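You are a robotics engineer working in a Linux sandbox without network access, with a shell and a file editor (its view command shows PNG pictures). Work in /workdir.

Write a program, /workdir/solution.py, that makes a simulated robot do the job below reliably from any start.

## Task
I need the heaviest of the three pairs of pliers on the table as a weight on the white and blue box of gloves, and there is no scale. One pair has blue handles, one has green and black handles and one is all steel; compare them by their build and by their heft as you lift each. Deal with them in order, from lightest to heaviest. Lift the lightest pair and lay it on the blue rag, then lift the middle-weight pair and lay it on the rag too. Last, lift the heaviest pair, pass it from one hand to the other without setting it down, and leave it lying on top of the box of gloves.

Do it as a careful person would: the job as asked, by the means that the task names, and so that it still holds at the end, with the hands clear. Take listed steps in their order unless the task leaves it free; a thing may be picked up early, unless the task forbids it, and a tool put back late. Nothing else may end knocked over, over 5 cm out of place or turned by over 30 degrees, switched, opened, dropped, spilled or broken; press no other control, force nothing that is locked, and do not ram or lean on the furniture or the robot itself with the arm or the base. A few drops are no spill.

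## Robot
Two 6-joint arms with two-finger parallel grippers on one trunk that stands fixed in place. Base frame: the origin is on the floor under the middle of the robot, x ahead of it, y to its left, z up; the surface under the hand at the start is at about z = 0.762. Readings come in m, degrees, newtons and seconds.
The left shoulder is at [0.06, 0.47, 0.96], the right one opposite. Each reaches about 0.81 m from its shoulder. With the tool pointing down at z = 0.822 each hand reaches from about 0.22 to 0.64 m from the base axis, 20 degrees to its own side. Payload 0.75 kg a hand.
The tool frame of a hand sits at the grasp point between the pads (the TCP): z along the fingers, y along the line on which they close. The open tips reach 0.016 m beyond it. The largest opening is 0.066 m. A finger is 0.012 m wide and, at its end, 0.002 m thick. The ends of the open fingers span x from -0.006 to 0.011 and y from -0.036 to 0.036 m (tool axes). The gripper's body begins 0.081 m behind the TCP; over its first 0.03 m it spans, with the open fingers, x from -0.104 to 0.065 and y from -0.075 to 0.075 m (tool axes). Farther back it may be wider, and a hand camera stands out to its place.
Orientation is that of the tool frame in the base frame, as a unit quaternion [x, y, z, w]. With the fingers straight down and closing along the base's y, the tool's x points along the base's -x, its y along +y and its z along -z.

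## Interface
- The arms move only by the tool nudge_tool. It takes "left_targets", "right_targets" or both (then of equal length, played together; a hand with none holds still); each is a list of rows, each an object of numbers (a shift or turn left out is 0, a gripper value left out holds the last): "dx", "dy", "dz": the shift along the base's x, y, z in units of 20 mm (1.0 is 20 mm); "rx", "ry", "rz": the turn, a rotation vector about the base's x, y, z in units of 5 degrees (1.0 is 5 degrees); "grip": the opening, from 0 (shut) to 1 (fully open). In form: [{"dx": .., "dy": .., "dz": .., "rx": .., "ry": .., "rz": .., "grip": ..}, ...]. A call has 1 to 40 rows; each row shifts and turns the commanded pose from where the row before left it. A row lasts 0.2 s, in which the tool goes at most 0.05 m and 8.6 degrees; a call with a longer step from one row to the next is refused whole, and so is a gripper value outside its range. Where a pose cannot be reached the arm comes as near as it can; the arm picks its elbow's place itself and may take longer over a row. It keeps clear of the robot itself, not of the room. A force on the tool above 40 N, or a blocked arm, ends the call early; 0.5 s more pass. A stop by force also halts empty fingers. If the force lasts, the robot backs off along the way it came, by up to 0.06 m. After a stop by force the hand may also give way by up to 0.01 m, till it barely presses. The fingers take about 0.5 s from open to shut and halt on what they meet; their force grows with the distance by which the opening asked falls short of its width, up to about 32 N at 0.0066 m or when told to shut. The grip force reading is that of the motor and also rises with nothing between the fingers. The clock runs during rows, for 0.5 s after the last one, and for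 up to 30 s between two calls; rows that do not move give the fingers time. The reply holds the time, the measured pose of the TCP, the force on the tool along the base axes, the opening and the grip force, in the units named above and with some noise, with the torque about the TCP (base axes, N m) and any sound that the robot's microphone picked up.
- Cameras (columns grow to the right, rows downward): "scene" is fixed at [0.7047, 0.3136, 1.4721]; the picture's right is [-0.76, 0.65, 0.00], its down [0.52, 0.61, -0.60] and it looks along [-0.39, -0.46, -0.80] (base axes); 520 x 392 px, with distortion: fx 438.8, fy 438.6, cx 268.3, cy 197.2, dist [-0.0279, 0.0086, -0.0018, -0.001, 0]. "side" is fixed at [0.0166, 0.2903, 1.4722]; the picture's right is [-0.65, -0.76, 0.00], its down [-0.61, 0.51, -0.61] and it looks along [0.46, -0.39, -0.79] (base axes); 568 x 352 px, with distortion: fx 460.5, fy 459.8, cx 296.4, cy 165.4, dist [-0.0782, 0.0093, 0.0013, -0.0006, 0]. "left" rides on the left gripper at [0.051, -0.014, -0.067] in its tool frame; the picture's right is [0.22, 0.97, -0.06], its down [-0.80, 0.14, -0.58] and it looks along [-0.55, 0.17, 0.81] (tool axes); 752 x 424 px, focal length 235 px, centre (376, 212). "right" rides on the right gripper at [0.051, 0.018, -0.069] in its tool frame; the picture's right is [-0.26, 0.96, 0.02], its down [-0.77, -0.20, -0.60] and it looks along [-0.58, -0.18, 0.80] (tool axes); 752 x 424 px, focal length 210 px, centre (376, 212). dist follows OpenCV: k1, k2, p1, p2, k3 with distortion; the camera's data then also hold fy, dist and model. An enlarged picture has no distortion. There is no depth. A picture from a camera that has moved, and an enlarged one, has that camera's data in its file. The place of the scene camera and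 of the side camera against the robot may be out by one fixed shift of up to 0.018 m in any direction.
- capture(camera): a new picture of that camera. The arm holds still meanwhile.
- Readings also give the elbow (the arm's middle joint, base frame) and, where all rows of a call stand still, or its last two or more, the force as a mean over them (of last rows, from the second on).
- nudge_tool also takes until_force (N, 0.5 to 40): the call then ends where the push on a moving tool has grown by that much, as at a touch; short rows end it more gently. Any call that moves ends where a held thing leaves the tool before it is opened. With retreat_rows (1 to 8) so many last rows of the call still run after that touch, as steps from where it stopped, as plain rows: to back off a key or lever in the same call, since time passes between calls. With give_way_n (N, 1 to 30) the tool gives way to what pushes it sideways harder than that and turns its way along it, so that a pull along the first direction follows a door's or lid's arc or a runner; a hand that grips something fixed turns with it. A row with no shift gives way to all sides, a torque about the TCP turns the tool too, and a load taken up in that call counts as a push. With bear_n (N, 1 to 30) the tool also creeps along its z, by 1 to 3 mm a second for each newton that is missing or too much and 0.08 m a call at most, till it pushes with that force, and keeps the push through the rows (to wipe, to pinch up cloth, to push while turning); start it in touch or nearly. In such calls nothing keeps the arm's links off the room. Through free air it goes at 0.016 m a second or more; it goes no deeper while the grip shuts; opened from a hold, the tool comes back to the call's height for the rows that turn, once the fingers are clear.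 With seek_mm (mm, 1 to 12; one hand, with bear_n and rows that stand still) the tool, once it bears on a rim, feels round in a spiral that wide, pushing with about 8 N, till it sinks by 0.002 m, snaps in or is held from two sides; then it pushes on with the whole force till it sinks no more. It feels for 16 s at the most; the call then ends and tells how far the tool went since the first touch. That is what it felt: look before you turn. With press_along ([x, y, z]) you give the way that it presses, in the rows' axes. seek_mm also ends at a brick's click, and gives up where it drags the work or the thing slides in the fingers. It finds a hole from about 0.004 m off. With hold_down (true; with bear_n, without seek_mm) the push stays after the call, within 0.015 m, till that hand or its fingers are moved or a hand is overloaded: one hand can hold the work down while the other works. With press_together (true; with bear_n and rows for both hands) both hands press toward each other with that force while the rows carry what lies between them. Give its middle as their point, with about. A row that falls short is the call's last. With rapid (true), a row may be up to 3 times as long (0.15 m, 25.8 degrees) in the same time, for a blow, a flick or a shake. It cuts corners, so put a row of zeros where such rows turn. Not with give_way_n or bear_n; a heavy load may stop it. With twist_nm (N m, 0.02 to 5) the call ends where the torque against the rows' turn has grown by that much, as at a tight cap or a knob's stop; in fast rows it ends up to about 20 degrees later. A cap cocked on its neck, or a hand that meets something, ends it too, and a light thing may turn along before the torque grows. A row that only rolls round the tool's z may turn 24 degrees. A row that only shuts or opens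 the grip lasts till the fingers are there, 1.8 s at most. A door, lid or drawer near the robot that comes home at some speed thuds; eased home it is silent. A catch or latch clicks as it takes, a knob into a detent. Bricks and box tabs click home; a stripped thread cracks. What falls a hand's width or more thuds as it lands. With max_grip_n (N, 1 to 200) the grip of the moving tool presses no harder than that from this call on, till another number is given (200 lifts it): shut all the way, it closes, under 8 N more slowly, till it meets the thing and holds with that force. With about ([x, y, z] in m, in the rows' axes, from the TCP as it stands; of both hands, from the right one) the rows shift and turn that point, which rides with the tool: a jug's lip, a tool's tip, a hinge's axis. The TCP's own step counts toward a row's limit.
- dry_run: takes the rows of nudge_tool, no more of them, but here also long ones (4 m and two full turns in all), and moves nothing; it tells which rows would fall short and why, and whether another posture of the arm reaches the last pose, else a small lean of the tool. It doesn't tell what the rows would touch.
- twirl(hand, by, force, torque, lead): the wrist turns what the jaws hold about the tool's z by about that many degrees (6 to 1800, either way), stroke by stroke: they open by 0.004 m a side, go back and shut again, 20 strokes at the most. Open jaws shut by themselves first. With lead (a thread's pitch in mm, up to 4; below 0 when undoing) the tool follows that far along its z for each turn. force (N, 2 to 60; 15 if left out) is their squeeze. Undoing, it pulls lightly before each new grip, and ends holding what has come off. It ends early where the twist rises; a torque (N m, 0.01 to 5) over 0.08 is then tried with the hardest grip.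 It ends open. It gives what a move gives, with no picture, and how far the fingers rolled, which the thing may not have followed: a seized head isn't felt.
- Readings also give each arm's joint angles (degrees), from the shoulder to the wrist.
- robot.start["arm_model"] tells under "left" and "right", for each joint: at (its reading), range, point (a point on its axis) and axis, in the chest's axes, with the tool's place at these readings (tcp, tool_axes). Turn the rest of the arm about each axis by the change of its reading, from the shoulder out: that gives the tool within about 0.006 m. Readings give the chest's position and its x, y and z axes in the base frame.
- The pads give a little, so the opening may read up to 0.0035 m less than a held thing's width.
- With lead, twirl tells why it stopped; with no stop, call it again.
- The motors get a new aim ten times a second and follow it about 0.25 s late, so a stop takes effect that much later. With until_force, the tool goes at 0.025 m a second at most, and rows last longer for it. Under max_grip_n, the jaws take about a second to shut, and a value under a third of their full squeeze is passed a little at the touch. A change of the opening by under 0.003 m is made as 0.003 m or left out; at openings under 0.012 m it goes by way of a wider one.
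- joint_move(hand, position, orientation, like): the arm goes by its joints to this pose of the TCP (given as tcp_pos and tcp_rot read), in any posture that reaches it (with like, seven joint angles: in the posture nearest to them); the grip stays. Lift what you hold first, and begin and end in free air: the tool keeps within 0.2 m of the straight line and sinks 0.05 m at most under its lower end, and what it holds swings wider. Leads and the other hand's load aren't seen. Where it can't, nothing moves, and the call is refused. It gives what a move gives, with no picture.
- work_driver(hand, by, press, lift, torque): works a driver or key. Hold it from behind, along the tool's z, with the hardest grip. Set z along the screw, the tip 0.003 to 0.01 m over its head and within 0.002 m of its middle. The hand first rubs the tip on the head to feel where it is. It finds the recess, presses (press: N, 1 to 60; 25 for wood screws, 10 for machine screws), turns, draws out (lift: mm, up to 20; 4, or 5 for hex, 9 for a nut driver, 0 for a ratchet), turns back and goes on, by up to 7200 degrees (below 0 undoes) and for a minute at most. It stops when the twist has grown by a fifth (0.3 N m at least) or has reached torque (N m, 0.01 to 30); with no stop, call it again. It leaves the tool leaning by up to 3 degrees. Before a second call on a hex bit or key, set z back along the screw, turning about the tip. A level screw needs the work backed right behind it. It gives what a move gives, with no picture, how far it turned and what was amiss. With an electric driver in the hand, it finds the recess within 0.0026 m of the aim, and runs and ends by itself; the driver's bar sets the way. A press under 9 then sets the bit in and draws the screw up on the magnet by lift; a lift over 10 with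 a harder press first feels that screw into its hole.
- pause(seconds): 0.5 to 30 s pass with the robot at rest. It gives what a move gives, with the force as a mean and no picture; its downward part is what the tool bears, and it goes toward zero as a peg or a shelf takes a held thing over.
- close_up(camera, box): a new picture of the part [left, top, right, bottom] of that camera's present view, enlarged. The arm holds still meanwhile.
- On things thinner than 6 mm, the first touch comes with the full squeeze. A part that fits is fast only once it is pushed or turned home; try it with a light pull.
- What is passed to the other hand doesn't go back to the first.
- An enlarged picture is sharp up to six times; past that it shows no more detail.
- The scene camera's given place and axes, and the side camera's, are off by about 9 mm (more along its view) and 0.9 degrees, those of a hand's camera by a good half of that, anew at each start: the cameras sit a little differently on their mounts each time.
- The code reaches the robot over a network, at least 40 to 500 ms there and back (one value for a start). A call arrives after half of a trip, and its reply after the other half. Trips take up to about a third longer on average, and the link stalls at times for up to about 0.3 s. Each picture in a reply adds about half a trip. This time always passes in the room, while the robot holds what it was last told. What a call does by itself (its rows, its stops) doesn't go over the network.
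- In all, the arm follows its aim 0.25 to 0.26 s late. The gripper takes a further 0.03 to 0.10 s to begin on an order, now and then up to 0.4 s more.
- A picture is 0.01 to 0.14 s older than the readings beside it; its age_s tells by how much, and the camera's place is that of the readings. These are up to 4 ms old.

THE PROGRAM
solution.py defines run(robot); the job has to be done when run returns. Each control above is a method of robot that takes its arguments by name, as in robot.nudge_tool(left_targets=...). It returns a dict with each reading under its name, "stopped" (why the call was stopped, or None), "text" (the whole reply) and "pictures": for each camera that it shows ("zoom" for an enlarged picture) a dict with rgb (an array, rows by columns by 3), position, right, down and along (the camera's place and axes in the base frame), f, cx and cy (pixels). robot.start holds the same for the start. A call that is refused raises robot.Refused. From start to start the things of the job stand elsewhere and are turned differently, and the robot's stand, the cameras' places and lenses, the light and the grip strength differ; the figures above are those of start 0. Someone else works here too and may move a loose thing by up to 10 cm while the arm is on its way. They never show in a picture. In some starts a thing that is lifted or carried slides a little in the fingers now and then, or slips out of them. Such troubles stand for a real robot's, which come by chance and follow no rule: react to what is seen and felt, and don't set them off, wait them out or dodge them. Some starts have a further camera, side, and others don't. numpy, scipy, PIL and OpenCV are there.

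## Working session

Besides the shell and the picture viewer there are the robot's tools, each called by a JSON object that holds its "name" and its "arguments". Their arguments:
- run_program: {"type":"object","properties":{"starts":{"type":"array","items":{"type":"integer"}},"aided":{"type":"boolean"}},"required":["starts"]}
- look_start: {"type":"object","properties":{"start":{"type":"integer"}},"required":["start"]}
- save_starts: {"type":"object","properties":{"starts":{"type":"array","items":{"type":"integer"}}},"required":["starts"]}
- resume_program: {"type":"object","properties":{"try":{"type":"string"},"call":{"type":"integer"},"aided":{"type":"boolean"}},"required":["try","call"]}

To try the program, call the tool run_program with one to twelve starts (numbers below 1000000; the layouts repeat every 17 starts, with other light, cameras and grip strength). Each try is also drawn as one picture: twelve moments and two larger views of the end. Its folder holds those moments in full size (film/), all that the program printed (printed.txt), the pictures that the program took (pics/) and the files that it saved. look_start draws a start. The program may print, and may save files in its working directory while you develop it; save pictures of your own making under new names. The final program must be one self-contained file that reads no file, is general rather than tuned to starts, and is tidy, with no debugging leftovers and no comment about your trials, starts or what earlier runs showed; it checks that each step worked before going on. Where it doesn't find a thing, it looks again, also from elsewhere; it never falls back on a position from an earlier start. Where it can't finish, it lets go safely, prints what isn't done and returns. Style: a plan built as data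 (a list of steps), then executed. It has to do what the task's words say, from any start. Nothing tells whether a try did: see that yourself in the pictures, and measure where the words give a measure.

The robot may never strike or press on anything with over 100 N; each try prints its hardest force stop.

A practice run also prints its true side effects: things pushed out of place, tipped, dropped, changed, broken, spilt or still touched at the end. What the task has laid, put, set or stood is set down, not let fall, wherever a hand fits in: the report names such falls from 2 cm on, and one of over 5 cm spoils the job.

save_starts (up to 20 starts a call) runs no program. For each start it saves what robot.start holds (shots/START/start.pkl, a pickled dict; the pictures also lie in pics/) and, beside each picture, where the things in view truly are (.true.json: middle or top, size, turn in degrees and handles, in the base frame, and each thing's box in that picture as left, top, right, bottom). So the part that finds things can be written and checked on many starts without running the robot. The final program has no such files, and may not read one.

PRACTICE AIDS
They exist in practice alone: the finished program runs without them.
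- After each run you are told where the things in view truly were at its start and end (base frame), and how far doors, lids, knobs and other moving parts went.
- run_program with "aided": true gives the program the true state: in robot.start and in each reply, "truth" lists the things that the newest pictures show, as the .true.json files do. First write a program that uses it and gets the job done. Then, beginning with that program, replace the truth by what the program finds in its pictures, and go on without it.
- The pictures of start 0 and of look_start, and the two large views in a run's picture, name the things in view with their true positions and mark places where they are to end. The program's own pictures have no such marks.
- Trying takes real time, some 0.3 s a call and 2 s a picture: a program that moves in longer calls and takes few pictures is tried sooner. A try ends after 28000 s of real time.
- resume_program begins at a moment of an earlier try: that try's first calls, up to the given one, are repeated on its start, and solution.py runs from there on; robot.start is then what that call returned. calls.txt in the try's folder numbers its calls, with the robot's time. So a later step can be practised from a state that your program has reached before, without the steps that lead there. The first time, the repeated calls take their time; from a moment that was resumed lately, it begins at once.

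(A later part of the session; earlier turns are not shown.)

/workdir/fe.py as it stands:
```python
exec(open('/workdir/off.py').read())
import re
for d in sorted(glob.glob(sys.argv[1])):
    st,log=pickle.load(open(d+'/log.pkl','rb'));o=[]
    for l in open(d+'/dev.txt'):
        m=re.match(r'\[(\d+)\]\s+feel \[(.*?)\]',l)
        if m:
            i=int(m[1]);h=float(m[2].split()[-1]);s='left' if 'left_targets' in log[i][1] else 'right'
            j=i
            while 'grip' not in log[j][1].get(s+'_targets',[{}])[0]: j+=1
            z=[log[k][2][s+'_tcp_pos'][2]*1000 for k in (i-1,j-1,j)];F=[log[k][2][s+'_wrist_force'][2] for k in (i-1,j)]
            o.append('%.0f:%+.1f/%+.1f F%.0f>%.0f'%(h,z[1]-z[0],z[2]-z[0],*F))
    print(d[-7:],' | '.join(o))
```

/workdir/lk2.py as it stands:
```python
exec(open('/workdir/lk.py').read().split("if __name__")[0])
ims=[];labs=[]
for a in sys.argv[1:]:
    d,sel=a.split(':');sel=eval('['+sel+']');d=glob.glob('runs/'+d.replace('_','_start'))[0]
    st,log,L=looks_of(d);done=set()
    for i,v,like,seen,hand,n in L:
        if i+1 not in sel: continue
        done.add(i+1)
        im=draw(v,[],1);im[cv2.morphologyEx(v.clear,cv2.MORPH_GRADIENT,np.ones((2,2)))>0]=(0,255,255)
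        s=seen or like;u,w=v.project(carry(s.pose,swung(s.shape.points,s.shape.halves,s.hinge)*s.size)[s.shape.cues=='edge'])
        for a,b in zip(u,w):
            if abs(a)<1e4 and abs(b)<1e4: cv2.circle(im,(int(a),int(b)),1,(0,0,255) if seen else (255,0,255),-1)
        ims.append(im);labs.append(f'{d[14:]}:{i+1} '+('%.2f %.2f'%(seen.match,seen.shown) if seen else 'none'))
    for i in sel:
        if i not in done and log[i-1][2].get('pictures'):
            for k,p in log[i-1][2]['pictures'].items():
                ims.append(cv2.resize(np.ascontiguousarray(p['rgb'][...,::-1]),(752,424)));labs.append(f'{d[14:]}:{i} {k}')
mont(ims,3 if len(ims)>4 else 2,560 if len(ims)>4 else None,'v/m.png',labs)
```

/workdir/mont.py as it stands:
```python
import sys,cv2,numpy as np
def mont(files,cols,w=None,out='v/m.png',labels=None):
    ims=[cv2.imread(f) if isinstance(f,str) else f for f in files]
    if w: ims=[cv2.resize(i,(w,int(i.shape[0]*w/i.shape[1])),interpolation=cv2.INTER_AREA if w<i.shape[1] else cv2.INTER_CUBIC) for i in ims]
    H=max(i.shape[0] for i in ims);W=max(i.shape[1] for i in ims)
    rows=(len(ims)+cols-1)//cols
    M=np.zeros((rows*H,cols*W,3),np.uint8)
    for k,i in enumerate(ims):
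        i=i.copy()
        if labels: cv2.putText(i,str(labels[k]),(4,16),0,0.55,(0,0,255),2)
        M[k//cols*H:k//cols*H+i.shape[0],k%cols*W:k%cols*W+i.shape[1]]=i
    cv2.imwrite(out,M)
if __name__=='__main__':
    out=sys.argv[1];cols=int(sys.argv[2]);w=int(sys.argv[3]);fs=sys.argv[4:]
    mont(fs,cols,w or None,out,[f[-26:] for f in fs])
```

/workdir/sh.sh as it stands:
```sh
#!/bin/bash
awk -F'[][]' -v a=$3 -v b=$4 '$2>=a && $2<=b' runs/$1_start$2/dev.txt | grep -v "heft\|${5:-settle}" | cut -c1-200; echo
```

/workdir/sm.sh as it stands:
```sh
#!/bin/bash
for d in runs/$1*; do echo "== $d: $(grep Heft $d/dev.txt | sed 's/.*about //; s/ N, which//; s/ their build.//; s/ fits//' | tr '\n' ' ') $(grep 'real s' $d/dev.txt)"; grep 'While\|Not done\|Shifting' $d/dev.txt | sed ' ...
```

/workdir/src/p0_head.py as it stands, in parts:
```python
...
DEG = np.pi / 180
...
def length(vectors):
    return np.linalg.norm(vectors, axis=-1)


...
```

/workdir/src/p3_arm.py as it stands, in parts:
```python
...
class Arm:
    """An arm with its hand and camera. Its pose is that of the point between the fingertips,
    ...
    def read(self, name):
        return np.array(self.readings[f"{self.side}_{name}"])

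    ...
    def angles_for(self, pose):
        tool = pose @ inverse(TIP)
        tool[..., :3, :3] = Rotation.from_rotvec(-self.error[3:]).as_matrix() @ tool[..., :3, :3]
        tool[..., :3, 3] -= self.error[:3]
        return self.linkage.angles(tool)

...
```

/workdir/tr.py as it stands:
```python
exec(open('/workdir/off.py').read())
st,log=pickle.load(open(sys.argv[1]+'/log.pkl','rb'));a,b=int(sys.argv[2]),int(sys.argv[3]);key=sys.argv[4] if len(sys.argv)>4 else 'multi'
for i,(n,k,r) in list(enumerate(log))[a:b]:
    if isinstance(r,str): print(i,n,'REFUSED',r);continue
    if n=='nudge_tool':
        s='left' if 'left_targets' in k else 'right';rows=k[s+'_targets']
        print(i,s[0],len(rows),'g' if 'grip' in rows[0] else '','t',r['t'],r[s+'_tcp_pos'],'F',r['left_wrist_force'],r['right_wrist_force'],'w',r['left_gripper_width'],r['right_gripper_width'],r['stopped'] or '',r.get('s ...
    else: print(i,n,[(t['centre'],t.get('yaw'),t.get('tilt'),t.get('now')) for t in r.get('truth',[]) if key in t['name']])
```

```bash
cd /workdir; ./sm.sh 013; python3 fe.py 'runs/013*'
```

```text
== runs/013_start1001: 0.3 1.4 3.9  [227] real s 584 cpu 49
== runs/013_start20003: -1.4 1.2 5.0  [238] real s 666 cpu 46
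== runs/013_start300007: 1.7 1.9 3.0  [232] real s 593 cpu 50
== runs/013_start53: 1.8 0.6 3.6  [233] real s 675 cpu 52
== runs/013_start54: 0.9 1.2 3.8  [237] real s 762 cpu 50
== runs/013_start55: 0.4 1.1 3.1  [240] real s 709 cpu 48
== runs/013_start57: 1.7 1.8 3.5  [245] real s 730 cpu 45
== runs/013_start58: 1.9 1.6 2.8  [351] real s 998 cpu 141
[239] pass the heaviest pliers to the other hand: the hands could not meet with this grip.
[246] pass the heaviest pliers to the other hand: the all-steel pliers did not show in the expected place.
[286] pass the heaviest pliers to the other hand: the right arm stopped in row 1 (right hand): the force on the tool passed its limit at 40 N (the readings are from after
[316] lay the heaviest pliers on the box of gloves: the right arm stopped in row 4 (right hand): the force on the tool passed its limit at 40 N (the readings are from aft
[320] lay the heaviest pliers on the box of gloves: the right arm stopped in row 5 (right hand): the force on the tool passed its limit at 40 N (the readings are from aft
== runs/013_start61: -0.1 0.4 4.6  [294] real s 767 cpu 76
[152] Shifting the all-steel pliers on the table, to where the next hand can reach them.
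[220] lift the heaviest pliers: the all-steel pliers lay just beyond the reach of the left hand.
== runs/013_start63: 0.5 3.9 3.9  [236] real s 647 cpu 56
== runs/013_start654321: 1.7 1.3 3.8  [246] real s 626 cpu 50
== runs/013_start67: 0.2 1.8 2.8  [227] real s 725 cpu 55
art1001 -2:+0.1/+0.2 F14>5 | -6:+0.2/+0.3 F14>1 | -5:-0.1/-0.2 F10>2 | -7:+0.2/+0.4 F17>2 | -1:+0.4/+0.3 F10>2 | 4:+0.5/+0.8 F10>-0
rt20003 -5:+0.0/+0.2 F20>5 | -6:+0.2/+0.2 F14>1 | -4:+0.2/+0.4 F13>4 | -3:+0.2/+0.4 F18>1 | 0:+0.0/-0.1 F9>3 | 3:+0.2/+0.1 F13>3
t300007 -7:-0.1/-0.2 F16>4 | -11:+0.6/+0.5 F16>2 | -3:-0.1/-0.2 F24>4 | -9:+0.4/+0.5 F15>4 | -3:-0.2/-2.1 F6>0 | 1:+0.6/+0.4 F19>1
start53 -2:+0.1/+0.0 F17>4 | -8:+0.3/+0.2 F22>4 | 2:-0.1/+0.1 F13>1 | -3:+0.4/-0.1 F17>2 | -1:+0.0/-0.7 F12>4 | 2:+0.2/+0.7 F16>3
start54 -3:+0.1/+0.0 F16>6 | -6:+0.3/+0.1 F14>3 | -3:+0.1/+0.2 F16>7 | -7:+0.3/+0.2 F14>3 | 2:+0.1/+0.1 F7>-0 | 1:+0.1/-0.8 F13>2
start55 -4:+0.0/+0.2 F19>4 | -9:+0.2/+0.5 F16>5 | -4:+0.0/-0.3 F14>4 | -7:+0.9/+0.9 F11>2 | -1:+0.2/+0.2 F13>1 | 1:+0.5/+0.6 F18>2
start57 -3:+0.0/-0.5 F17>6 | -8:+0.2/+0.1 F16>1 | -1:-0.1/-0.4 F12>3 | -6:+0.0/-1.6 F17>4 | 2:+0.3/+0.1 F8>3 | 0:+0.2/+0.8 F14>3
start58 -1:+0.0/+0.8 F13>2 | -7:+0.5/+0.1 F15>3 | -4:+0.0/+0.1 F17>3 | -8:+0.5/+0.3 F13>4 | -2:+0.1/+0.1 F10>4 | -5:+0.0/-1.1 F9>0 | -3:+0.1/+0.0 F13>3 | 2:+0.5/+0.6 F17>1
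start61 -6:+0.3/+0.4 F18>4 | -3:+0.4/+0.2 F12>2 | -4:+0.5/+0.6 F25>6 | -1:-0.5/-0.8 F8>4 | 1:+0.1/+0.0 F11>1 | 8:+0.0/+1.5 F10>-0 | 0:+0.0/+0.4 F12>3 | 5:+0.1/-0.5 F14>3
start63 -1:+0.2/-0.4 F9>4 | -12:+0.5/+0.1 F15>4 | -3:-0.1/-0.2 F13>4 | -2:+0.1/-0.6 F13>4 | 6:+0.0/-0.4 F12>2 | 2:+0.5/+0.8 F14>2
t654321 -4:-0.1/+0.2 F16>4 | -8:+0.1/-0.3 F14>4 | -7:+0.1/+0.0 F17>2 | -16:+0.1/+0.3 F16>3 | -2:+0.0/-1.0 F14>5 | 0:+0.7/-0.7 F19>2
start67 -0:+0.2/+0.3 F24>3 | -6:+0.5/+0.7 F16>-0 | -2:+0.3/+0.1 F25>5 | -4:+0.6/+0.8 F22>2 | 0:+0.4/+0.4 F17>4 | 4:+1.1/+1.5 F12>-0
```

```bash
cd /workdir && cp solution.py v/sol_013.py; ./sh.sh 013 58 140 325 'settle\|cands\|note\|viewp\|error' | cut -c1-175; python3 tr.py runs/013_start58 281 289 | cut -c1-130; python3 tr.py runs/013_start58 309 322 | cut -c1-130
```

```text
[151]    feel [14.8 12.   9.2  6.5  3.7 -1.5 -4.  -6.2 -7.4 -8.  -8.3 -8.5] [-2.1  2.7  8.5  0.6  0.6  0.1] [ 7.  -9.2 13.2]
[157]    look ('blue rag', 0) (array([ 4.8,  1.8, -3.6,  0. ,  0. , -6.4]), 'hinge 0 m 0.92 sh 0.47')
[157]    look ('green-and-black pliers', 0) (array([ 6.6,  1.5,  1.5,  0. ,  0. , -5.6]), 'hinge 0 m 0.96 sh 0.98')
[157]    rests green-and-black pliers 0.046792203486809104 -0.0006731648343317742
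[157] Done: lay the middle-weight pliers on the rag.
[157]    take all-steel pliers 5.68 ('left', 'at 21,21 lean 22 cant 18 half 1 spare 24 camx 0.7')
[165]    look ('all-steel pliers', 1) (array([ 1.3, -3.8,  4.4,  0. ,  0. , -0.8]), 'hinge 0 m 0.91 sh 0.96')
[168]    look ('all-steel pliers', 1) (array([ 0.1, -4.4, -3.6,  0. ,  0. , -0.6]), 'hinge 0 m 0.94 sh 0.90')
[180]    feel [18.4 16.8 12.7 11.7  7.7  5.2  3.9 -1.  -1.6 -1.7 -1.7] [-1.1  1.   1.7  0.1  0.4 -0.3] [-15.3  13.5  10. ]
[182]    clasp 0.016 0.0143 33.2
[189] Heft of the all-steel pliers: about 2.8 N, which fits their build.
[189] Done: lift the heaviest pliers.
[190]    look ('all-steel pliers', 1) (array([14.4, 10.6, -1.9,  5.4, -9.9,  7.3]), 'hinge -15 m 0.79 sh 0.50')
[190]    meeting 1.73 (array([0.4229, 0.044 , 0.9384]), array([ 0.0764, -0.9684, -0.2376]), 'at 25,25 lean 0 cant 0 half 1 spare 20 camx 0.7')
[194]    look ('all-steel pliers', 1) (array([ 2.2,  6.4,  6.7,  1.2,  4.2, -0.6]), 'hinge -16 m 0.85 sh 0.42')
[194]    meeting 2.61 (array([0.44  , 0.0234, 0.9661]), array([ 0.1361, -0.9433, -0.3029]), 'at 31,31 lean 0 cant 0 half 1 spare 20 camx 0.7')
[196]    look ('all-steel pliers', 1) (array([ 4.5,  2.9, -0.7,  5.8, -5.3,  3.8]), 'hinge -17 m 0.99 sh 0.47')
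[196]    meeting 2.61 (array([0.44  , 0.0234, 0.9661]), array([ 0.1361, -0.9433, -0.3029]), 'at 31,31 lean 0 cant 0 half 1 spare 20 camx 0.7')
[198]    look ('all-steel pliers', 1) (array([ 1.2,  0.7, -2. ,  5.2, -5.6,  4.6]), 'hinge -18 m 1.00 sh 0.48')
[214]    look ('all-steel pliers', 1) (array([-24.8, -20.4,  -3.6,  -3.6,  11.6,  -8.8]), 'hinge 0 m 0.89 sh 0.36')
[221]    look ('all-steel pliers', 1) (array([-1.3,  2.4,  3.4,  2.3,  2.9,  0.4]), 'hinge 0 m 0.98 sh 0.34')
[233]    feel [13.1 11.7  9.8  6.1  3.2  1.1 -0.4 -4.2 -4.7 -4.7 -4.9] [-1.9  1.4  4.9  0.3  0.5  0.3] [-10.1  11.5   8.6]
[239]    look ('all-steel pliers', 1) (array([ 6.6,  9.3, -2.3,  0. ,  0. , -2.6]), 'hinge 0 m 0.89 sh 0.94')
[239] While trying to pass the heaviest pliers to the other hand: the hands could not meet with this grip.
[241]    take all-steel pliers 2.31 ('left', 'at 19,20 lean -22 cant 0 half 1 spare 24 camx -0.7')
[246]    look ('all-steel pliers', 1) (array([ -4.5, -16. ,  -3. ,   0. ,   0. ,  -6.4]), 'hinge 0 m 1.11 sh 0.98')
[246] While trying to pass the heaviest pliers to the other hand: the all-steel pliers did not show in the expected place.
[248]    take all-steel pliers 2.43 ('left', 'at 17,18 lean -22 cant 0 half 1 spare 24 camx -0.7')
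[252]    look ('all-steel pliers', 0) (array([ 1.4, -0.7,  0.8,  0. ,  0. ,  0.2]), 'hinge -0 m 1.18 sh 0.99')
[255]    look ('all-steel pliers', 0) (array([-0.8,  0.3, -2.9,  0. ,  0. , -0.7]), 'hinge 0 m 1.16 sh 0.98')
[267]    feel [19.5 17.  16.  11.8  8.6  1.7  2.2 -1.6 -3.3 -3.2 -3.3] [-0.4  1.   3.3  0.   0.2  0.3] [-15.1  14.   12.8]
[269]    clasp 0.0145 0.0129 33.4
[273]    look ('all-steel pliers', 0) (array([ 0. , -1.9,  1.1, -9. ,  7.4, -0.1]), 'hinge 0 m 1.16 sh 0.60')
[273]    meeting 1.96 (array([0.4455, 0.0392, 0.9518]), array([ 0.2996, -0.9319,  0.2047]), 'at 27,26 lean 0 cant 0 half 1 spare 20 camx 0.8')
[278]    look ('all-steel pliers', 0) (array([ 0.1,  0.3,  0.4,  0.3, -0.8,  0.1]), 'hinge 0 m 1.01 sh 0.61')
[282]    look ('all-steel pliers', 1) (array([ -3.1, -32.6,  14.3,   9. ,   6.9,   4. ]), 'hinge -2 m 1.02 sh 0.74')
[286] While trying to pass the heaviest pliers to the other hand: the right arm stopped in row 1 (right hand): the force on the tool passed its limit at 40 N (the readings are
[290]    look ('all-steel pliers', 0) (array([ 0.2,  0.3,  0.7,  0.4, -0.9,  0.2]), 'hinge 0 m 0.98 sh 0.61')
[290]    meeting 1.96 (array([0.4455, 0.0392, 0.9518]), array([ 0.2996, -0.9319,  0.2047]), 'at 27,26 lean 0 cant 0 half 1 spare 20 camx 0.8')
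[296]    look ('all-steel pliers', 0) (array([ 0.1,  0.4,  0.6, -0. , -1. ,  0.4]), 'hinge 0 m 1.00 sh 0.61')
[300]    look ('all-steel pliers', 1) (array([ -0.5, -30.7,  17.2,   7.2,   6.9,   4.4]), 'hinge -4 m 0.95 sh 0.75')
[304]    look ('all-steel pliers', 1) (array([ 0.8, -1.5, -0.4,  2.2, -0.6, -0.1]), 'hinge -3 m 0.75 sh 0.77')
[308]    clasp 0.0158 0.0143 33.1
[310] Done: pass the heaviest pliers to the other hand.
[311]    look ('all-steel pliers', 1) (array([-0.2, -0.8, -0.6,  0.8,  1.3,  2.6]), 'hinge 0 m 0.84 sh 0.50')
[316] While trying to lay the heaviest pliers on the box of gloves: the right arm stopped in row 4 (right hand): the force on the tool passed its limit at 40 N (the readings a
[319]    look ('all-steel pliers', 1) (array([-0.3, -0.6,  1.3,  3.3, -0.7,  2.9]), 'hinge -0 m 0.88 sh 0.50')
[320] While trying to lay the heaviest pliers on the box of gloves: the right arm stopped in row 5 (right hand): the force on the tool passed its limit at 40 N (the readings a
[323]    look ('all-steel pliers', 1) (array([ 0.7,  0.3, -0.7,  1.3, -0.4,  1.8]), 'hinge 0 m 0.85 sh 0.50')

281 capture []
282 r 16  t 527.1 [0.4668, -0.0353, 1.0047] F [-11.5, 7.8, 5.5] [-30.3, -15.1, -3.7] w 0.0145 0.0659  
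283 r 6  t 528.9 [0.4761, -0.039, 1.0071] F [-11.8, 7.7, 5.3] [-28.0, -13.6, -3.0] w 0.0145 0.0659  
284 r 4  t 530.3 [0.4527, -0.004, 0.9714] F [-11.1, 7.4, 4.8] [29.3, 17.7, 0.4] w 0.0145 0.0659  
285 r 1  t 531.4 [0.4533, -0.0035, 0.9782] F [-1.8, 0.7, 1.1] [-27.6, -17.2, -3.8] w 0.0145 0.0659 stopped in row 1 (right hand): 
286 l 1  t 532.1 [0.4507, 0.0467, 0.9497] F [-2.7, 0.4, 0.5] [-0.7, 0.8, 1.3] w 0.0145 0.0659  
287 r 1  t 532.9 [0.4533, -0.0035, 0.9784] F [-2.3, 1.2, -0.1] [-1.4, 0.2, 1.6] w 0.0145 0.0659  
288 r 5  t 534.6 [0.4839, -0.0496, 1.0036] F [-1.2, 0.9, 0.0] [-27.8, -13.3, -4.0] w 0.0145 0.0659  
309 l 7  t 587.6 [0.427, 0.1194, 0.9337] F [10.3, -6.6, -10.9] [-12.1, -8.8, 0.9] w 0.0286 0.0153  
310 capture []
311 l 16  t 592.7 [0.34, 0.1478, 1.0044] F [0.3, -1.5, -8.6] [-12.3, -10.1, -0.1] w 0.0286 0.0153  
312 l 16  t 596.5 [0.299, 0.2476, 1.0064] F [1.9, -0.6, -6.7] [-13.1, -9.6, -0.7] w 0.0286 0.0153  
313 l 16  t 600.3 [0.3107, 0.4056, 1.0345] F [0.5, -0.2, -7.1] [-12.0, -8.8, -1.4] w 0.0286 0.0153  
314 l 3  t 601.4 [0.313, 0.4363, 1.0484] F [5.1, -1.5, -1.9] [-12.4, -10.1, 0.1] w 0.0286 0.0153  
315 r 16  t 602.8 [0.4351, 0.0106, 0.9395] F [-3.5, 1.4, -1.3] [12.8, 8.8, 0.2] w 0.0286 0.0153 stopped in row 4 (right hand): the
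316 l 1  t 603.6 [0.3129, 0.437, 1.0487] F [-3.8, 1.1, -1.7] [-27.2, -19.0, 0.2] w 0.0286 0.0153  
317 r 1  t 604.4 [0.4349, 0.0108, 0.9404] F [-1.6, 0.3, -2.2] [-26.9, -18.6, 0.6] w 0.0286 0.0153  
318 capture []
319 r 16  t 607.1 [0.4325, -0.0033, 0.9133] F [-3.3, 0.5, -2.2] [-28.6, -20.0, -0.5] w 0.0286 0.0153 stopped in row 5 (right hand)
320 l 1  t 607.9 [0.3129, 0.437, 1.0487] F [-2.6, 1.3, -1.6] [-27.9, -20.1, 0.5] w 0.0286 0.0153  
321 r 1  t 608.7 [0.4325, -0.0031, 0.913] F [-1.8, 1.1, -2.1] [-27.7, -20.5, 0.6] w 0.0286 0.0153  
```

```bash
cd /workdir && cat > t19.py <<'EOF'
exec(open('/workdir/off.py').read())
R=[]
for k,d in enumerate(sorted(glob.glob('runs/01[23]*'))):
    st,log=pickle.load(open(d+'/log.pkl','rb'));rd=dict(st)
    arms={s:Arm(types.SimpleNamespace(start=st),s,rd) for s in('left','right')}
    for i,(n,kw,r) in enumerate(log):
        if n=='nudge_tool':
            rd.update(r);s='left' if 'left_targets' in kw else 'right';a=arms[s];q=a.angles_for(a.pose)/DEG
            R.append((k,i,s=='right',*q,length(a.read('wrist_force')),length(a.read('wrist_torque'))))
            if r['stopped']: print(d,i,q,R[-1][-2:],r['stopped'][30:260])
R=np.array(R);np.save('v/force.npy',R)
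for lo in range(15,100,7):
    m=(R[:,5]>=lo)&(R[:,5]<lo+7)
    if m.any(): print('elbow',lo,m.sum(),np.percentile(R[m,9],[50,90,99,100]))
for lo in range(0,100,10):
    m=(R[:,7]>=lo)&(R[:,7]<lo+10)&(R[:,5]>50)
    if m.any(): print('wrist',lo,m.sum(),np.percentile(R[m,9],[50,90,99,100]))
print(R[np.argsort(-R[:,9])[:40:3]])
EOF
python3 t19.py; grep -A1 '\[165\]    cands\|\[168\]    cands' runs/013_start58/dev.txt; grep 'find all' runs/013_start58/dev.txt; grep calibr runs/013_start58/dev.txt; python3 lk2.py 013_58:165,190,198,246,282,304
```

```text
runs/012_start42 59 [ -45.02  -30.16   56.08   -9.86   61.49 -110.81] (np.float64(10.6155546251715), np.float64(0.38026306683663086)) the held thing left the tool; the commanded pose is now the measured one
runs/012_start46 89 [ -44.75  -45.39   87.65    6.23   33.24 -142.72] (np.float64(5.167204273105526), np.float64(0.4797916214358062)) the held thing left the tool; the commanded pose is now the measured one
runs/013_start58 285 [ 33.17 -23.07  24.17  61.36  88.62  47.6 ] (np.float64(32.74202192901349), np.float64(0.3961060464067672))  the force on the tool passed its limit at 40 N (the readings are from after the stop); the commanded pose is now the measured one
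runs/013_start58 315 [ 36.09 -22.79  28.54  57.24  85.27  43.71] (np.float64(15.534477783305109), np.float64(0.3940812099047606))  the force on the tool passed its limit at 40 N (the readings are from after the stop); the commanded pose is now the measured one
runs/013_start58 319 [ 36.3  -23.69  32.18  51.47  84.82  37.61] (np.float64(34.902865211899154), np.float64(0.40853396431630995))  the force on the tool passed its limit at 40 N (the readings are from after the stop); the commanded pose is now the measured one
elbow 15 1 [31.27 31.27 31.27 31.27]
elbow 22 13 [32.17 34.97 35.76 35.84]
elbow 29 84 [27.6  33.68 35.11 36.1 ]
elbow 36 193 [19.8  30.97 35.22 37.3 ]
elbow 43 407 [13.25 28.05 32.76 36.28]
elbow 50 645 [11.51 24.71 30.58 31.8 ]
elbow 57 588 [14.   24.02 27.76 33.74]
elbow 64 543 [12.01 22.23 25.69 27.4 ]
elbow 71 443 [12.88 20.2  23.06 25.24]
elbow 78 345 [13.98 19.62 22.79 25.56]
elbow 85 565 [11.25 17.32 21.19 23.53]
elbow 92 315 [12.3  16.93 28.08 31.79]
elbow 99 359 [12.53 15.93 18.98 20.01]
wrist 10 6 [19.62 22.99 24.83 25.04]
wrist 20 69 [10.57 20.17 27.51 27.75]
wrist 30 493 [11.05 21.49 28.81 31.8 ]
wrist 40 716 [11.21 22.04 27.8  31.02]
wrist 50 730 [11.02 21.95 27.71 33.74]
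wrist 60 848 [10.42 21.32 26.8  31.79]
wrist 70 471 [13.87 21.32 25.67 29.41]
wrist 80 454 [14.14 20.17 25.04 26.78]
wrist 90 134 [15.39 22.43 26.2  27.22]
[[   6.    250.      0.    -44.63  -21.87   39.88   21.47   47.95   99.15   37.3     0.48]
 [  18.    305.      1.     33.43  -23.65   24.33   61.62   88.77   48.63   35.84    0.43]
 [  12.     18.      1.     61.7   -42.32   27.41   -0.44   90.61    1.54   35.16    0.41]
 [   5.    162.      0.    -43.86  -22.01   46.51   18.74   37.12  146.06   34.48    0.81]
 [  20.    172.      0.    -47.26  -12.8    30.7    36.15   47.08   87.26   34.28    0.28]
 [  18.    282.      1.     29.18  -28.45   31.66   65.1    89.06   44.28   34.06    0.39]
 [  16.     56.      0.    -49.61  -31.07   59.97  -13.54   54.56 -122.97   33.74    1.03]
 [   5.    104.      0.    -43.09  -26.02   49.64  -10.47   58.44 -120.14   33.64    0.22]
 [  20.     61.      0.    -57.46  -29.22   42.06   11.28   61.33  115.7    33.06    0.47]
 [   6.    241.      0.    -44.08  -16.07   34.12   22.45   45.02   98.57   32.81    0.43]
 [  18.    285.      1.     33.17  -23.07   24.17   61.36   88.62   47.6    32.74    0.4 ]
 [  18.    323.      1.     37.39  -35.37   47.7    24.7    83.18    7.54   32.71    0.29]
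 [  20.    170.      0.    -47.22  -13.11   31.37   36.37   46.91   86.92   32.68    0.28]
 [   6.    240.      0.    -44.07  -16.66   34.83   22.64   44.87   98.43   32.48    0.44]]
[165]    cands [(0.91, 0.96), (0.74, 1.0), (0.75, 1.0), (0.91, 0.96), (0.84, 1.0), (0.86, 1.0), (0.83, 1.0)]
[165]    look ('all-steel pliers', 1) (array([ 1.3, -3.8,  4.4,  0. ,  0. , -0.8]), 'hinge 0 m 0.91 sh 0.96')
--
[168]    cands [(0.94, 0.9), (0.77, 0.95), (0.77, 0.95), (0.77, 0.95), (0.82, 0.99), (0.8, 1.0), (0.83, 0.94)]
[168]    look ('all-steel pliers', 1) (array([ 0.1, -4.4, -3.6,  0. ,  0. , -0.6]), 'hinge 0 m 0.94 sh 0.90')
[33]    find all-steel pliers 0.55 [0.3122 0.0031 0.7711]
[34]    find all-steel pliers 0.55 [0.3121 0.003  0.7712]
[35]    find all-steel pliers 0.62 [0.2953 0.0237 0.7707]
[36]    find all-steel pliers 0.55 [0.3126 0.0046 0.771 ]
[37]    find all-steel pliers 0.69 [0.2951 0.0178 0.7706]
[40]    find all-steel pliers 0.74 [0.6029 0.1402 0.7706]
[350]    find all-steel pliers 0.3 [ 0.4264 -0.1461  0.8389]
[351]    find all-steel pliers 1.13 [ 0.4306 -0.1475  0.8389]
[14] calibrated left [ 0.      0.      0.     -1.8501  2.7592  1.6006] 0.7629334447271978
[25] calibrated right [ 5.716   0.9644 -9.3744  0.3127 -1.1389  0.96  ] 0.7629334447271978
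```

View /workdir/v/m.png

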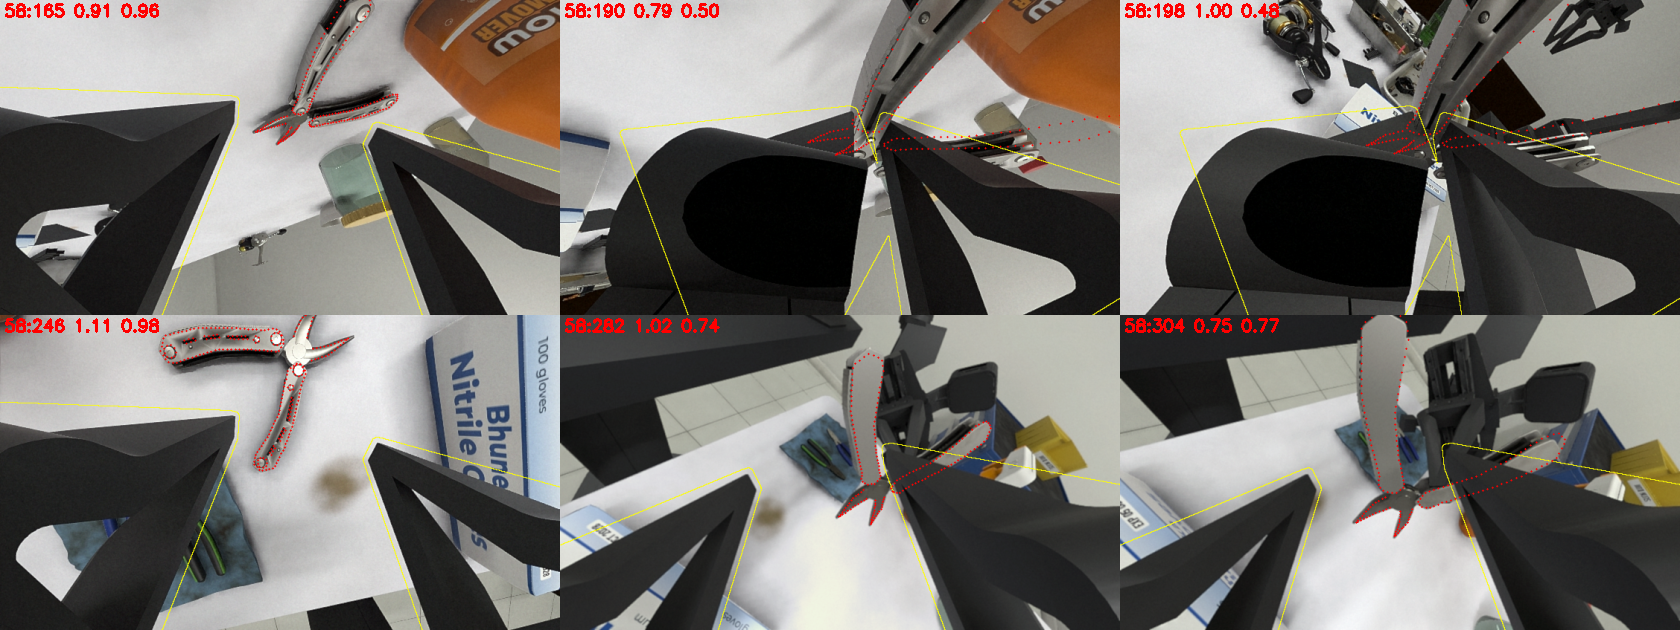

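```bash
cd /workdir && ls && wc -l src/* && cat src/p0_head.py src/p1_shapes.py
```

```text
an1.py
an2.py
an3.py
an4.py
an5.py
an6.py
build.sh
dev_tail.py
e1.py
e2.py
e3.py
e4.py
e5.py
ed.py
exp1.py
exp2.py
fe.py
fingerfit.py
jt.py
lib0.py
lk.py
lk2.py
mont.py
off.py
pics
runs
sh.sh
shots
sm.sh
solution.py
src
start0
summ.py
summ2.py
t1.py
t10.py
t11.py
t12.py
t13.py
t14.py
t15.py
t16.py
t17.py
t18.py
t19.py
t2.py
t3.py
t4.py
t5.py
t6.py
t7.py
t8.py
t9.py
tr.py
v
   90 src/p0_head.py
  223 src/p1_shapes.py
  449 src/p2_vision.py
  233 src/p3_arm.py
  251 src/p4_world.py
  223 src/p5_choice.py
  486 src/p6_job.py
 1955 total
"""Sorts three pairs of pliers by weight: two go on the rag, the heaviest on the box of gloves.

The job is the list PLAN at the end of this file. Above it, in this order: the looks of the
things, seeing, the arms, the choice of grasps and paths, and the steps that the plan names.
Lengths are in metres and angles in radians, except in the drawings of the things (mm).
Poses are 4 x 4 matrices in the base frame.
"""
from contextlib import suppress
from dataclasses import dataclass, field, replace
from functools import partial
from itertools import islice, product
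from operator import itemgetter

import cv2
import numpy as np
from scipy import fft, ndimage
from scipy.optimize import least_squares
from scipy.spatial.transform import Rotation

MM = 0.001
DEG = np.pi / 180
UP = np.array([0.0, 0.0, 1.0])


class Trouble(Exception):
    """A step did not work out."""


# ---------------------------------------------------------------- poses

def shift(x=0.0, y=0.0, z=0.0):
    """A translation, or a stack of them for arrays."""
    offset = np.stack(np.broadcast_arrays(x, y, z), -1)
    pose = np.tile(np.eye(4), offset.shape[:-1] + (1, 1))
    pose[..., :3, 3] = offset
    return pose


def turn(axis, angle):
    """A rotation about "x", "y" or "z", or a stack of them for an array of angles."""
    i, j = {"x": (1, 2), "y": (2, 0), "z": (0, 1)}[axis]
    pose = np.tile(np.eye(4), np.shape(angle) + (1, 1))
    pose[..., i, i] = pose[..., j, j] = np.cos(angle)
    pose[..., j, i] = np.sin(angle)
    pose[..., i, j] = -np.sin(angle)
    return pose


def inverse(pose):
    return np.linalg.inv(pose)


def carry(pose, points):
    """Points given in the frame of a pose (or of each of a stack), in the outer frame."""
    return points @ np.swapaxes(pose[..., :3, :3], -1, -2) + pose[..., None, :3, 3]


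def nudged(pose, step):
    """The pose shifted by step[:3] and turned about its own origin by the vector step[3:]."""
    new = pose.copy()
    new[:3, 3] += step[:3]
    new[:3, :3] = Rotation.from_rotvec(step[3:]).as_matrix() @ pose[:3, :3]
    return new


def step_between(start, goal):
    """The step for which nudged(start, step) is the goal."""
    spin = Rotation.from_matrix(goal[:3, :3] @ start[:3, :3].T).as_rotvec()
    return np.r_[goal[:3, 3] - start[:3, 3], spin]


def heading(pose):
    return np.arctan2(pose[..., 1, 0], pose[..., 0, 0])


def length(vectors):
    return np.linalg.norm(vectors, axis=-1)


def unit(vectors):
    return vectors / length(vectors)[..., None]


def ramp(value, zero, one):
    return np.clip((value - zero) / (one - zero), 0, 1)


DOWN = turn("y", np.pi)


# ---------------------------------------------------------------- what the things look like

def along(path, spacing):
    """Evenly spaced points on a polyline, and its direction at each."""
    path = np.asarray(path, float)
    legs = np.diff(path, axis=0)
    ends = np.r_[0, np.cumsum(length(legs[:, :3]))]
    count = max(1, round(ends[-1] / spacing))
    marks = (np.arange(count) + 0.5) * ends[-1] / count
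    points = np.stack([np.interp(marks, ends, column) for column in path.T], -1)
    return points, unit(legs[np.searchsorted(ends, marks) - 1, :3])


def level_with(z, path):
    return np.c_[np.asarray(path, float), np.full(len(path), z)]


def circle(x, y, radius):
    angles = np.linspace(0, 2 * np.pi, 25)
    return np.c_[x + radius * np.cos(angles), y + radius * np.sin(angles)]


def rectangle(x, y):
    return [(x, y), (-x, y), (-x, -y), (x, -y), (x, y)]


class Shape:
    """A drawing of a thing: samples on its edges and colours, and balls that fill its body.

    Pliers have the pivot at the origin, the handles towards +x and the lower face at z = 0.
    "half" (+1 or -1) tells with which of their two halves a part swings.
    """

    def __init__(self, level, thickness, spacing, hinge=(0, 0)):
        self.level = level * MM
        self.thickness = thickness * MM
        self.spacing = spacing
        self.hinge = np.array(hinge) * DEG
        self.points = np.zeros((0, 3))
        self.tangents = np.zeros((0, 3))
        self.halves = np.zeros(0)
        self.cues = np.zeros(0, str)
        self.weights = {}
        self.balls = np.zeros((0, 4))
        self.ball_halves = np.zeros(0)
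        self.holds = []

    def draw(self, cue, path, half=0):
        """Adds samples. A cue is "edge", "foot" (a lower edge, drawn anticlockwise, that shows
        only from its own side), a colour, or "no " and a colour."""
        sparse = 1 if cue in ("edge", "foot") else 1.5
        points, tangents = along(path, self.spacing * sparse)
        self.points = np.r_[self.points, points * MM]
        self.tangents = np.r_[self.tangents, tangents]
        self.halves = np.r_[self.halves, np.full(len(points), half)]
        self.cues = np.r_[self.cues, np.full(len(points), cue)]

    def fill(self, path, half):
        """Adds balls along a polyline of (x, y, radius)."""
        path = np.insert(np.asarray(path, float), 2, self.thickness / MM / 2, axis=1)
        balls = along(path, path[:, 3].mean() * 1.5)[0]
        self.balls = np.r_[self.balls, balls * MM]
        self.ball_halves = np.r_[self.ball_halves, np.full(len(balls), half)]

    @property
    def radius(self):
        return length(self.points[:, :2]).max()


@dataclass
class Hold:
    """A place to grip a pair of pliers: the fingers close across the way that it points."""
    x: float
    y: float
    way: float
    width: float
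    half: int
    cost: float


def small_pliers(grip, jaw, colour, stripe=None):
    """Pliers with round handles; grip lists (x, y, radius) along one, jaw outlines one jaw."""
    grip, jaw = np.array(grip, float), np.array(jaw, float)
    radius = grip[:, 2].max()
    shape = Shape(level=radius, thickness=2 * radius, spacing=2.5, hinge=(0, 32))
    for half in (1, -1):
        def line(out, z=radius):
            return level_with(z, np.c_[grip[:, 0], half * (grip[:, 1] + out * grip[:, 2])])

        x, y, r = grip[-1]
        end = [(x, y + r), (x + r, y + r / 3), (x + r, y - r / 3), (x, y - r)]
        shape.draw("edge", line(1), half)
        shape.draw("edge", line(-1), half)
        shape.draw("edge", level_with(radius, np.multiply(end, (1, half))), half)
        shape.draw("edge", [line(1)[0], line(-1)[0]], half)
        shape.draw("edge", level_with(radius, jaw * (1, -half)), half)
        shape.draw(colour, line(-0.15 if stripe else 0), half)
        shape.draw("no " + colour, line(2.2, 0), half)
        shape.draw("no " + colour, [(x + r + 4, half * (y - 5), 0), (x + r + 4, half * (y + 5), 0)], half)
        if stripe:
            shape.draw(stripe, line(0.72, 1.4 * radius), half)
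        if colour == "dark":
            shape.draw("no blue", line(0), half)
        shape.fill(np.r_[[(4, 2, 3)], grip] * (1, half, 1), half)
        shape.fill([(jaw[0, 0], 0, 1.5), (-15, -half * 2.5, 3.5), (4, -half * 2.5, 4)], half)
    for x, cost in ((0, 3.0), (18, 0.6), (24, 0.1), (30, 0.0), (37, 0.5), (45, 1.5)):
        width = 2 * np.interp(x, np.r_[0, grip[:, 0]], np.r_[jaw[:, 1].max(), grip[:, 1] + grip[:, 2]])
        shape.holds.append(Hold(x * MM, 0, 0, width * MM, 0, cost))
    shape.holds += [Hold(36 * MM, half * grip[:, 1].max() * MM, 0, 2 * radius * MM, half, 2.2) for half in (1, -1)]
    if stripe:
        shape.weights = {"edge": 0.55, colour: 0.15, "no " + colour: -0.1, stripe: 0.4, "no blue": -0.35}
    elif colour == "dark":
        shape.weights = {"edge": 0.75, colour: 0.25, "no " + colour: -0.15, "no blue": -0.5}
    else:
        shape.weights = {"edge": 0.5, colour: 0.52, "no " + colour: -0.45}
    return shape


def multitool(face):
    """The steel pliers, wide open, with the slotted face up (+1) or the plain one (-1).
    They balance in the fingers where a handle is held near its root."""
    shape = Shape(level=16, thickness=16, spacing=3, hinge=(-42, 0))
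    halves = {
        1: dict(outline=[(4, 10.5), (7, 7), (15, 7), (27.5, 17.5), (39.5, 29), (57.5, 39), (76, 45.5), (82, 51),
                         (80.5, 59), (70, 64), (52.5, 55), (37.5, 44.5), (23.5, 32), (12.5, 22), (4.5, 17), (4, 10.5)],
                slots=[[(23.5, 25.5), (37.5, 38.5)], [(42, 41.5), (53.5, 47.5)], [(57.5, 49), (66.5, 52.5)]],
                screws=[(9, 12, 4.2), (21, 19, 2.2), (75, 54, 4.2)],
                jaw=[(-11, -4), (-22.5, -12.5), (-38.5, -22), (-14.5, -17.5), (-3, -11)],
                spine=[(7, 11, 7), (38, 37, 6.5), (56.5, 47.5, 7.5), (78, 55.5, 9)],
                holds=[(20, 20, 43, 13.5, 0), (26, 26, 44, 13.5, 0.5), (33, 32.5, 42, 14, 1.3),
                       (48, 43, 30, 15.5, 3), (68, 52.5, 24, 19, 5)]),
        -1: dict(outline=[(5, -16.5), (7, -22), (15, -25.5), (32, -38.5), (52.5, -52.5), (76.5, -62.5),
                          (85.5, -56.5), (86.5, -48.5), (82.5, -44.5), (69, -40.5), (51.5, -34.5), (33, -22.5),
                          (14, -7.5), (7, -10), (5, -16.5)],
                 slots=[[(27, -27.5), (40, -36.5)], [(43.5, -40), (54.5, -45.5)], [(59, -48), (68.5, -51.5)]],
                 screws=[(10.5, -15, 4.2), (23, -23, 2.2), (80, -52, 4.2)],
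                 jaw=[(-11, 4), (-22.5, 9.5), (-40.5, 14.5), (-20, 15.5), (-5, 10.5)],
                 spine=[(8, -13.5, 8), (41, -36.5, 8), (60.5, -47, 9), (83, -53.5, 9.5)],
                 holds=[(22, -22.3, -38, 15, 0), (28, -27, -38, 15, 0.5), (35, -32.3, -35, 16, 1.3),
                        (50, -42, -30, 17, 3), (70, -50.5, -20, 19, 5)])}
    for side, part in halves.items():
        half, mirror = side * face, (1, face)
        outline = np.multiply(part["outline"], mirror)[::face]
        spine = np.multiply(part["spine"], (1, face, 1))
        shape.draw("edge", level_with(15, outline), half)
        shape.draw("foot", level_with(1, outline), half)
        shape.draw("edge", level_with(8, np.multiply(part["jaw"], mirror)), half)
        if face == 1:
            for slot, rim in product(part["slots"], (-1.1, 1.1)):
                shape.draw("edge", level_with(15.5, np.add(slot, (0, rim))), half)
            for screw in part["screws"]:
                shape.draw("edge", level_with(16, circle(*screw)), half)
        for colour in ("blue", "orange"):
            shape.draw("no " + colour, level_with(16, spine[:, :2]), half)
        shape.fill(spine, half)
        shape.fill(np.multiply([(3, -2 * side, 8), (*part["jaw"][2], 2)], (1, face, 1)), half)
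        for x, y, way, width, cost in part["holds"]:
            shape.holds.append(Hold(x * MM, y * face * MM, way * face * DEG, width * MM, half, cost))
    shape.weights = {"edge": 1.2 if face == 1 else 0.95, "foot": 0.2, "no blue": -0.5, "no orange": -1.0}
    return shape


def glove_box():
    shape = Shape(level=66, thickness=66, spacing=6)
    for y in (60, 56, -35, -37):
        shape.draw("edge", level_with(66, [(-104, y), (104, y)]))
    shape.draw("edge", level_with(66, [(-107, 56), (-107, -59), (107, -59), (107, 56)]))
    for x, y in ((104, 58), (105, -36), (84, -9), (84, -1), (10, 22)):
        shape.draw("blue", level_with(66, [(-x, y), (x, y)]))
    for side in (1, -1):
        blank = [(0, -26), (98, -26), (98, 48), (50, 48), (50, 32), (85, 32), (85, 14), (22, 14), (22, 30)]
        shape.draw("no blue", level_with(66, np.multiply(blank, (side, 1))))
        shape.draw("no dark", level_with(66, np.multiply(blank, (side, 1))))
    shape.weights = {"edge": 0.85, "blue": 0.7, "no blue": -1.0, "no dark": -1.0}
    return shape


def rag():
    shape = Shape(level=5, thickness=5, spacing=8)
    shape.draw("edge", level_with(5, rectangle(80, 80)))
    for size in (76, 70, 35):
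        shape.draw("teal", level_with(5, rectangle(size, size)))
    for size in (84, 90):
        shape.draw("no teal", level_with(5, rectangle(size, size)))
    shape.weights = {"edge": 0.2, "teal": 1.0, "no teal": -1.0}
    return shape


def open_fingers():
    """The edges of the open fingers that their own camera sees, from the point between the tips."""
    shape = Shape(level=0, thickness=0, spacing=1.5)
    shape.draw("edge", [(12.3, -46.1, -33.5), (5.7, -32.9, -1.9)])
    shape.draw("edge", [(3.1, -33, -0.5), (-4.6, -32.7, -1.3), (-20, -36.7, -45.8)])
    shape.draw("edge", [(12, 47.7, -33.5), (5.7, 34, -2.2)])
    shape.draw("edge", [(6, 32.5, -1.8), (-4.6, 32.6, -1.4), (-19.9, 36.7, -45.7)])
    for side in (1, -1):
        shape.draw("dark", np.multiply([(9, 46, -33), (1, 35, -3), (-14, 38, -40)], (1, side, 1)))
        shape.draw("no dark", np.multiply([(15, 46, -33), (10, 31, 0), (-6, 30, 0), (-20, 33, -40)], (1, side, 1)))
    shape.weights = {"edge": 1.0, "dark": 0.5, "no dark": -0.5}
    return shape


BLUE, GREEN, STEEL = "blue-handled pliers", "green-and-black pliers", "all-steel pliers"
RAG, BOX, TABLE = "blue rag", "box of gloves", "table"
PLIERS = (BLUE, GREEN, STEEL)
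SHAPES = {
    BLUE: [small_pliers([(14.5, 5.8, 3.2), (22, 8, 3.6), (31, 9.5, 3.9), (42, 9.8, 3.9), (65.5, 9.2, 3.4)],
                        [(-29.5, 0), (-29, 1.5), (-18, 5), (-5, 6), (0, 6), (5, 3.5)], "navy")],
    GREEN: [small_pliers([(14.3, 7.3, 4), (22, 9, 4.4), (32, 10.5, 4.6), (43, 11, 4.6), (70.5, 10.3, 4.1)],
                         [(-32, 0), (-31.5, 1.7), (-18, 6), (-5, 7.3), (0, 7.4), (6, 4.5)], "dark", stripe)
            for stripe in ("green", None)],
    STEEL: [multitool(1), multitool(-1)],
    RAG: [rag()],
    BOX: [glove_box()],
}
FINGERS = open_fingers()


def faces_of(shape):
    """The drawings of the same thing: this one first, then that of its other face if it differs."""
    return sorted(next(shapes for shapes in SHAPES.values() if shape in shapes), key=lambda face: face is not shape)
```

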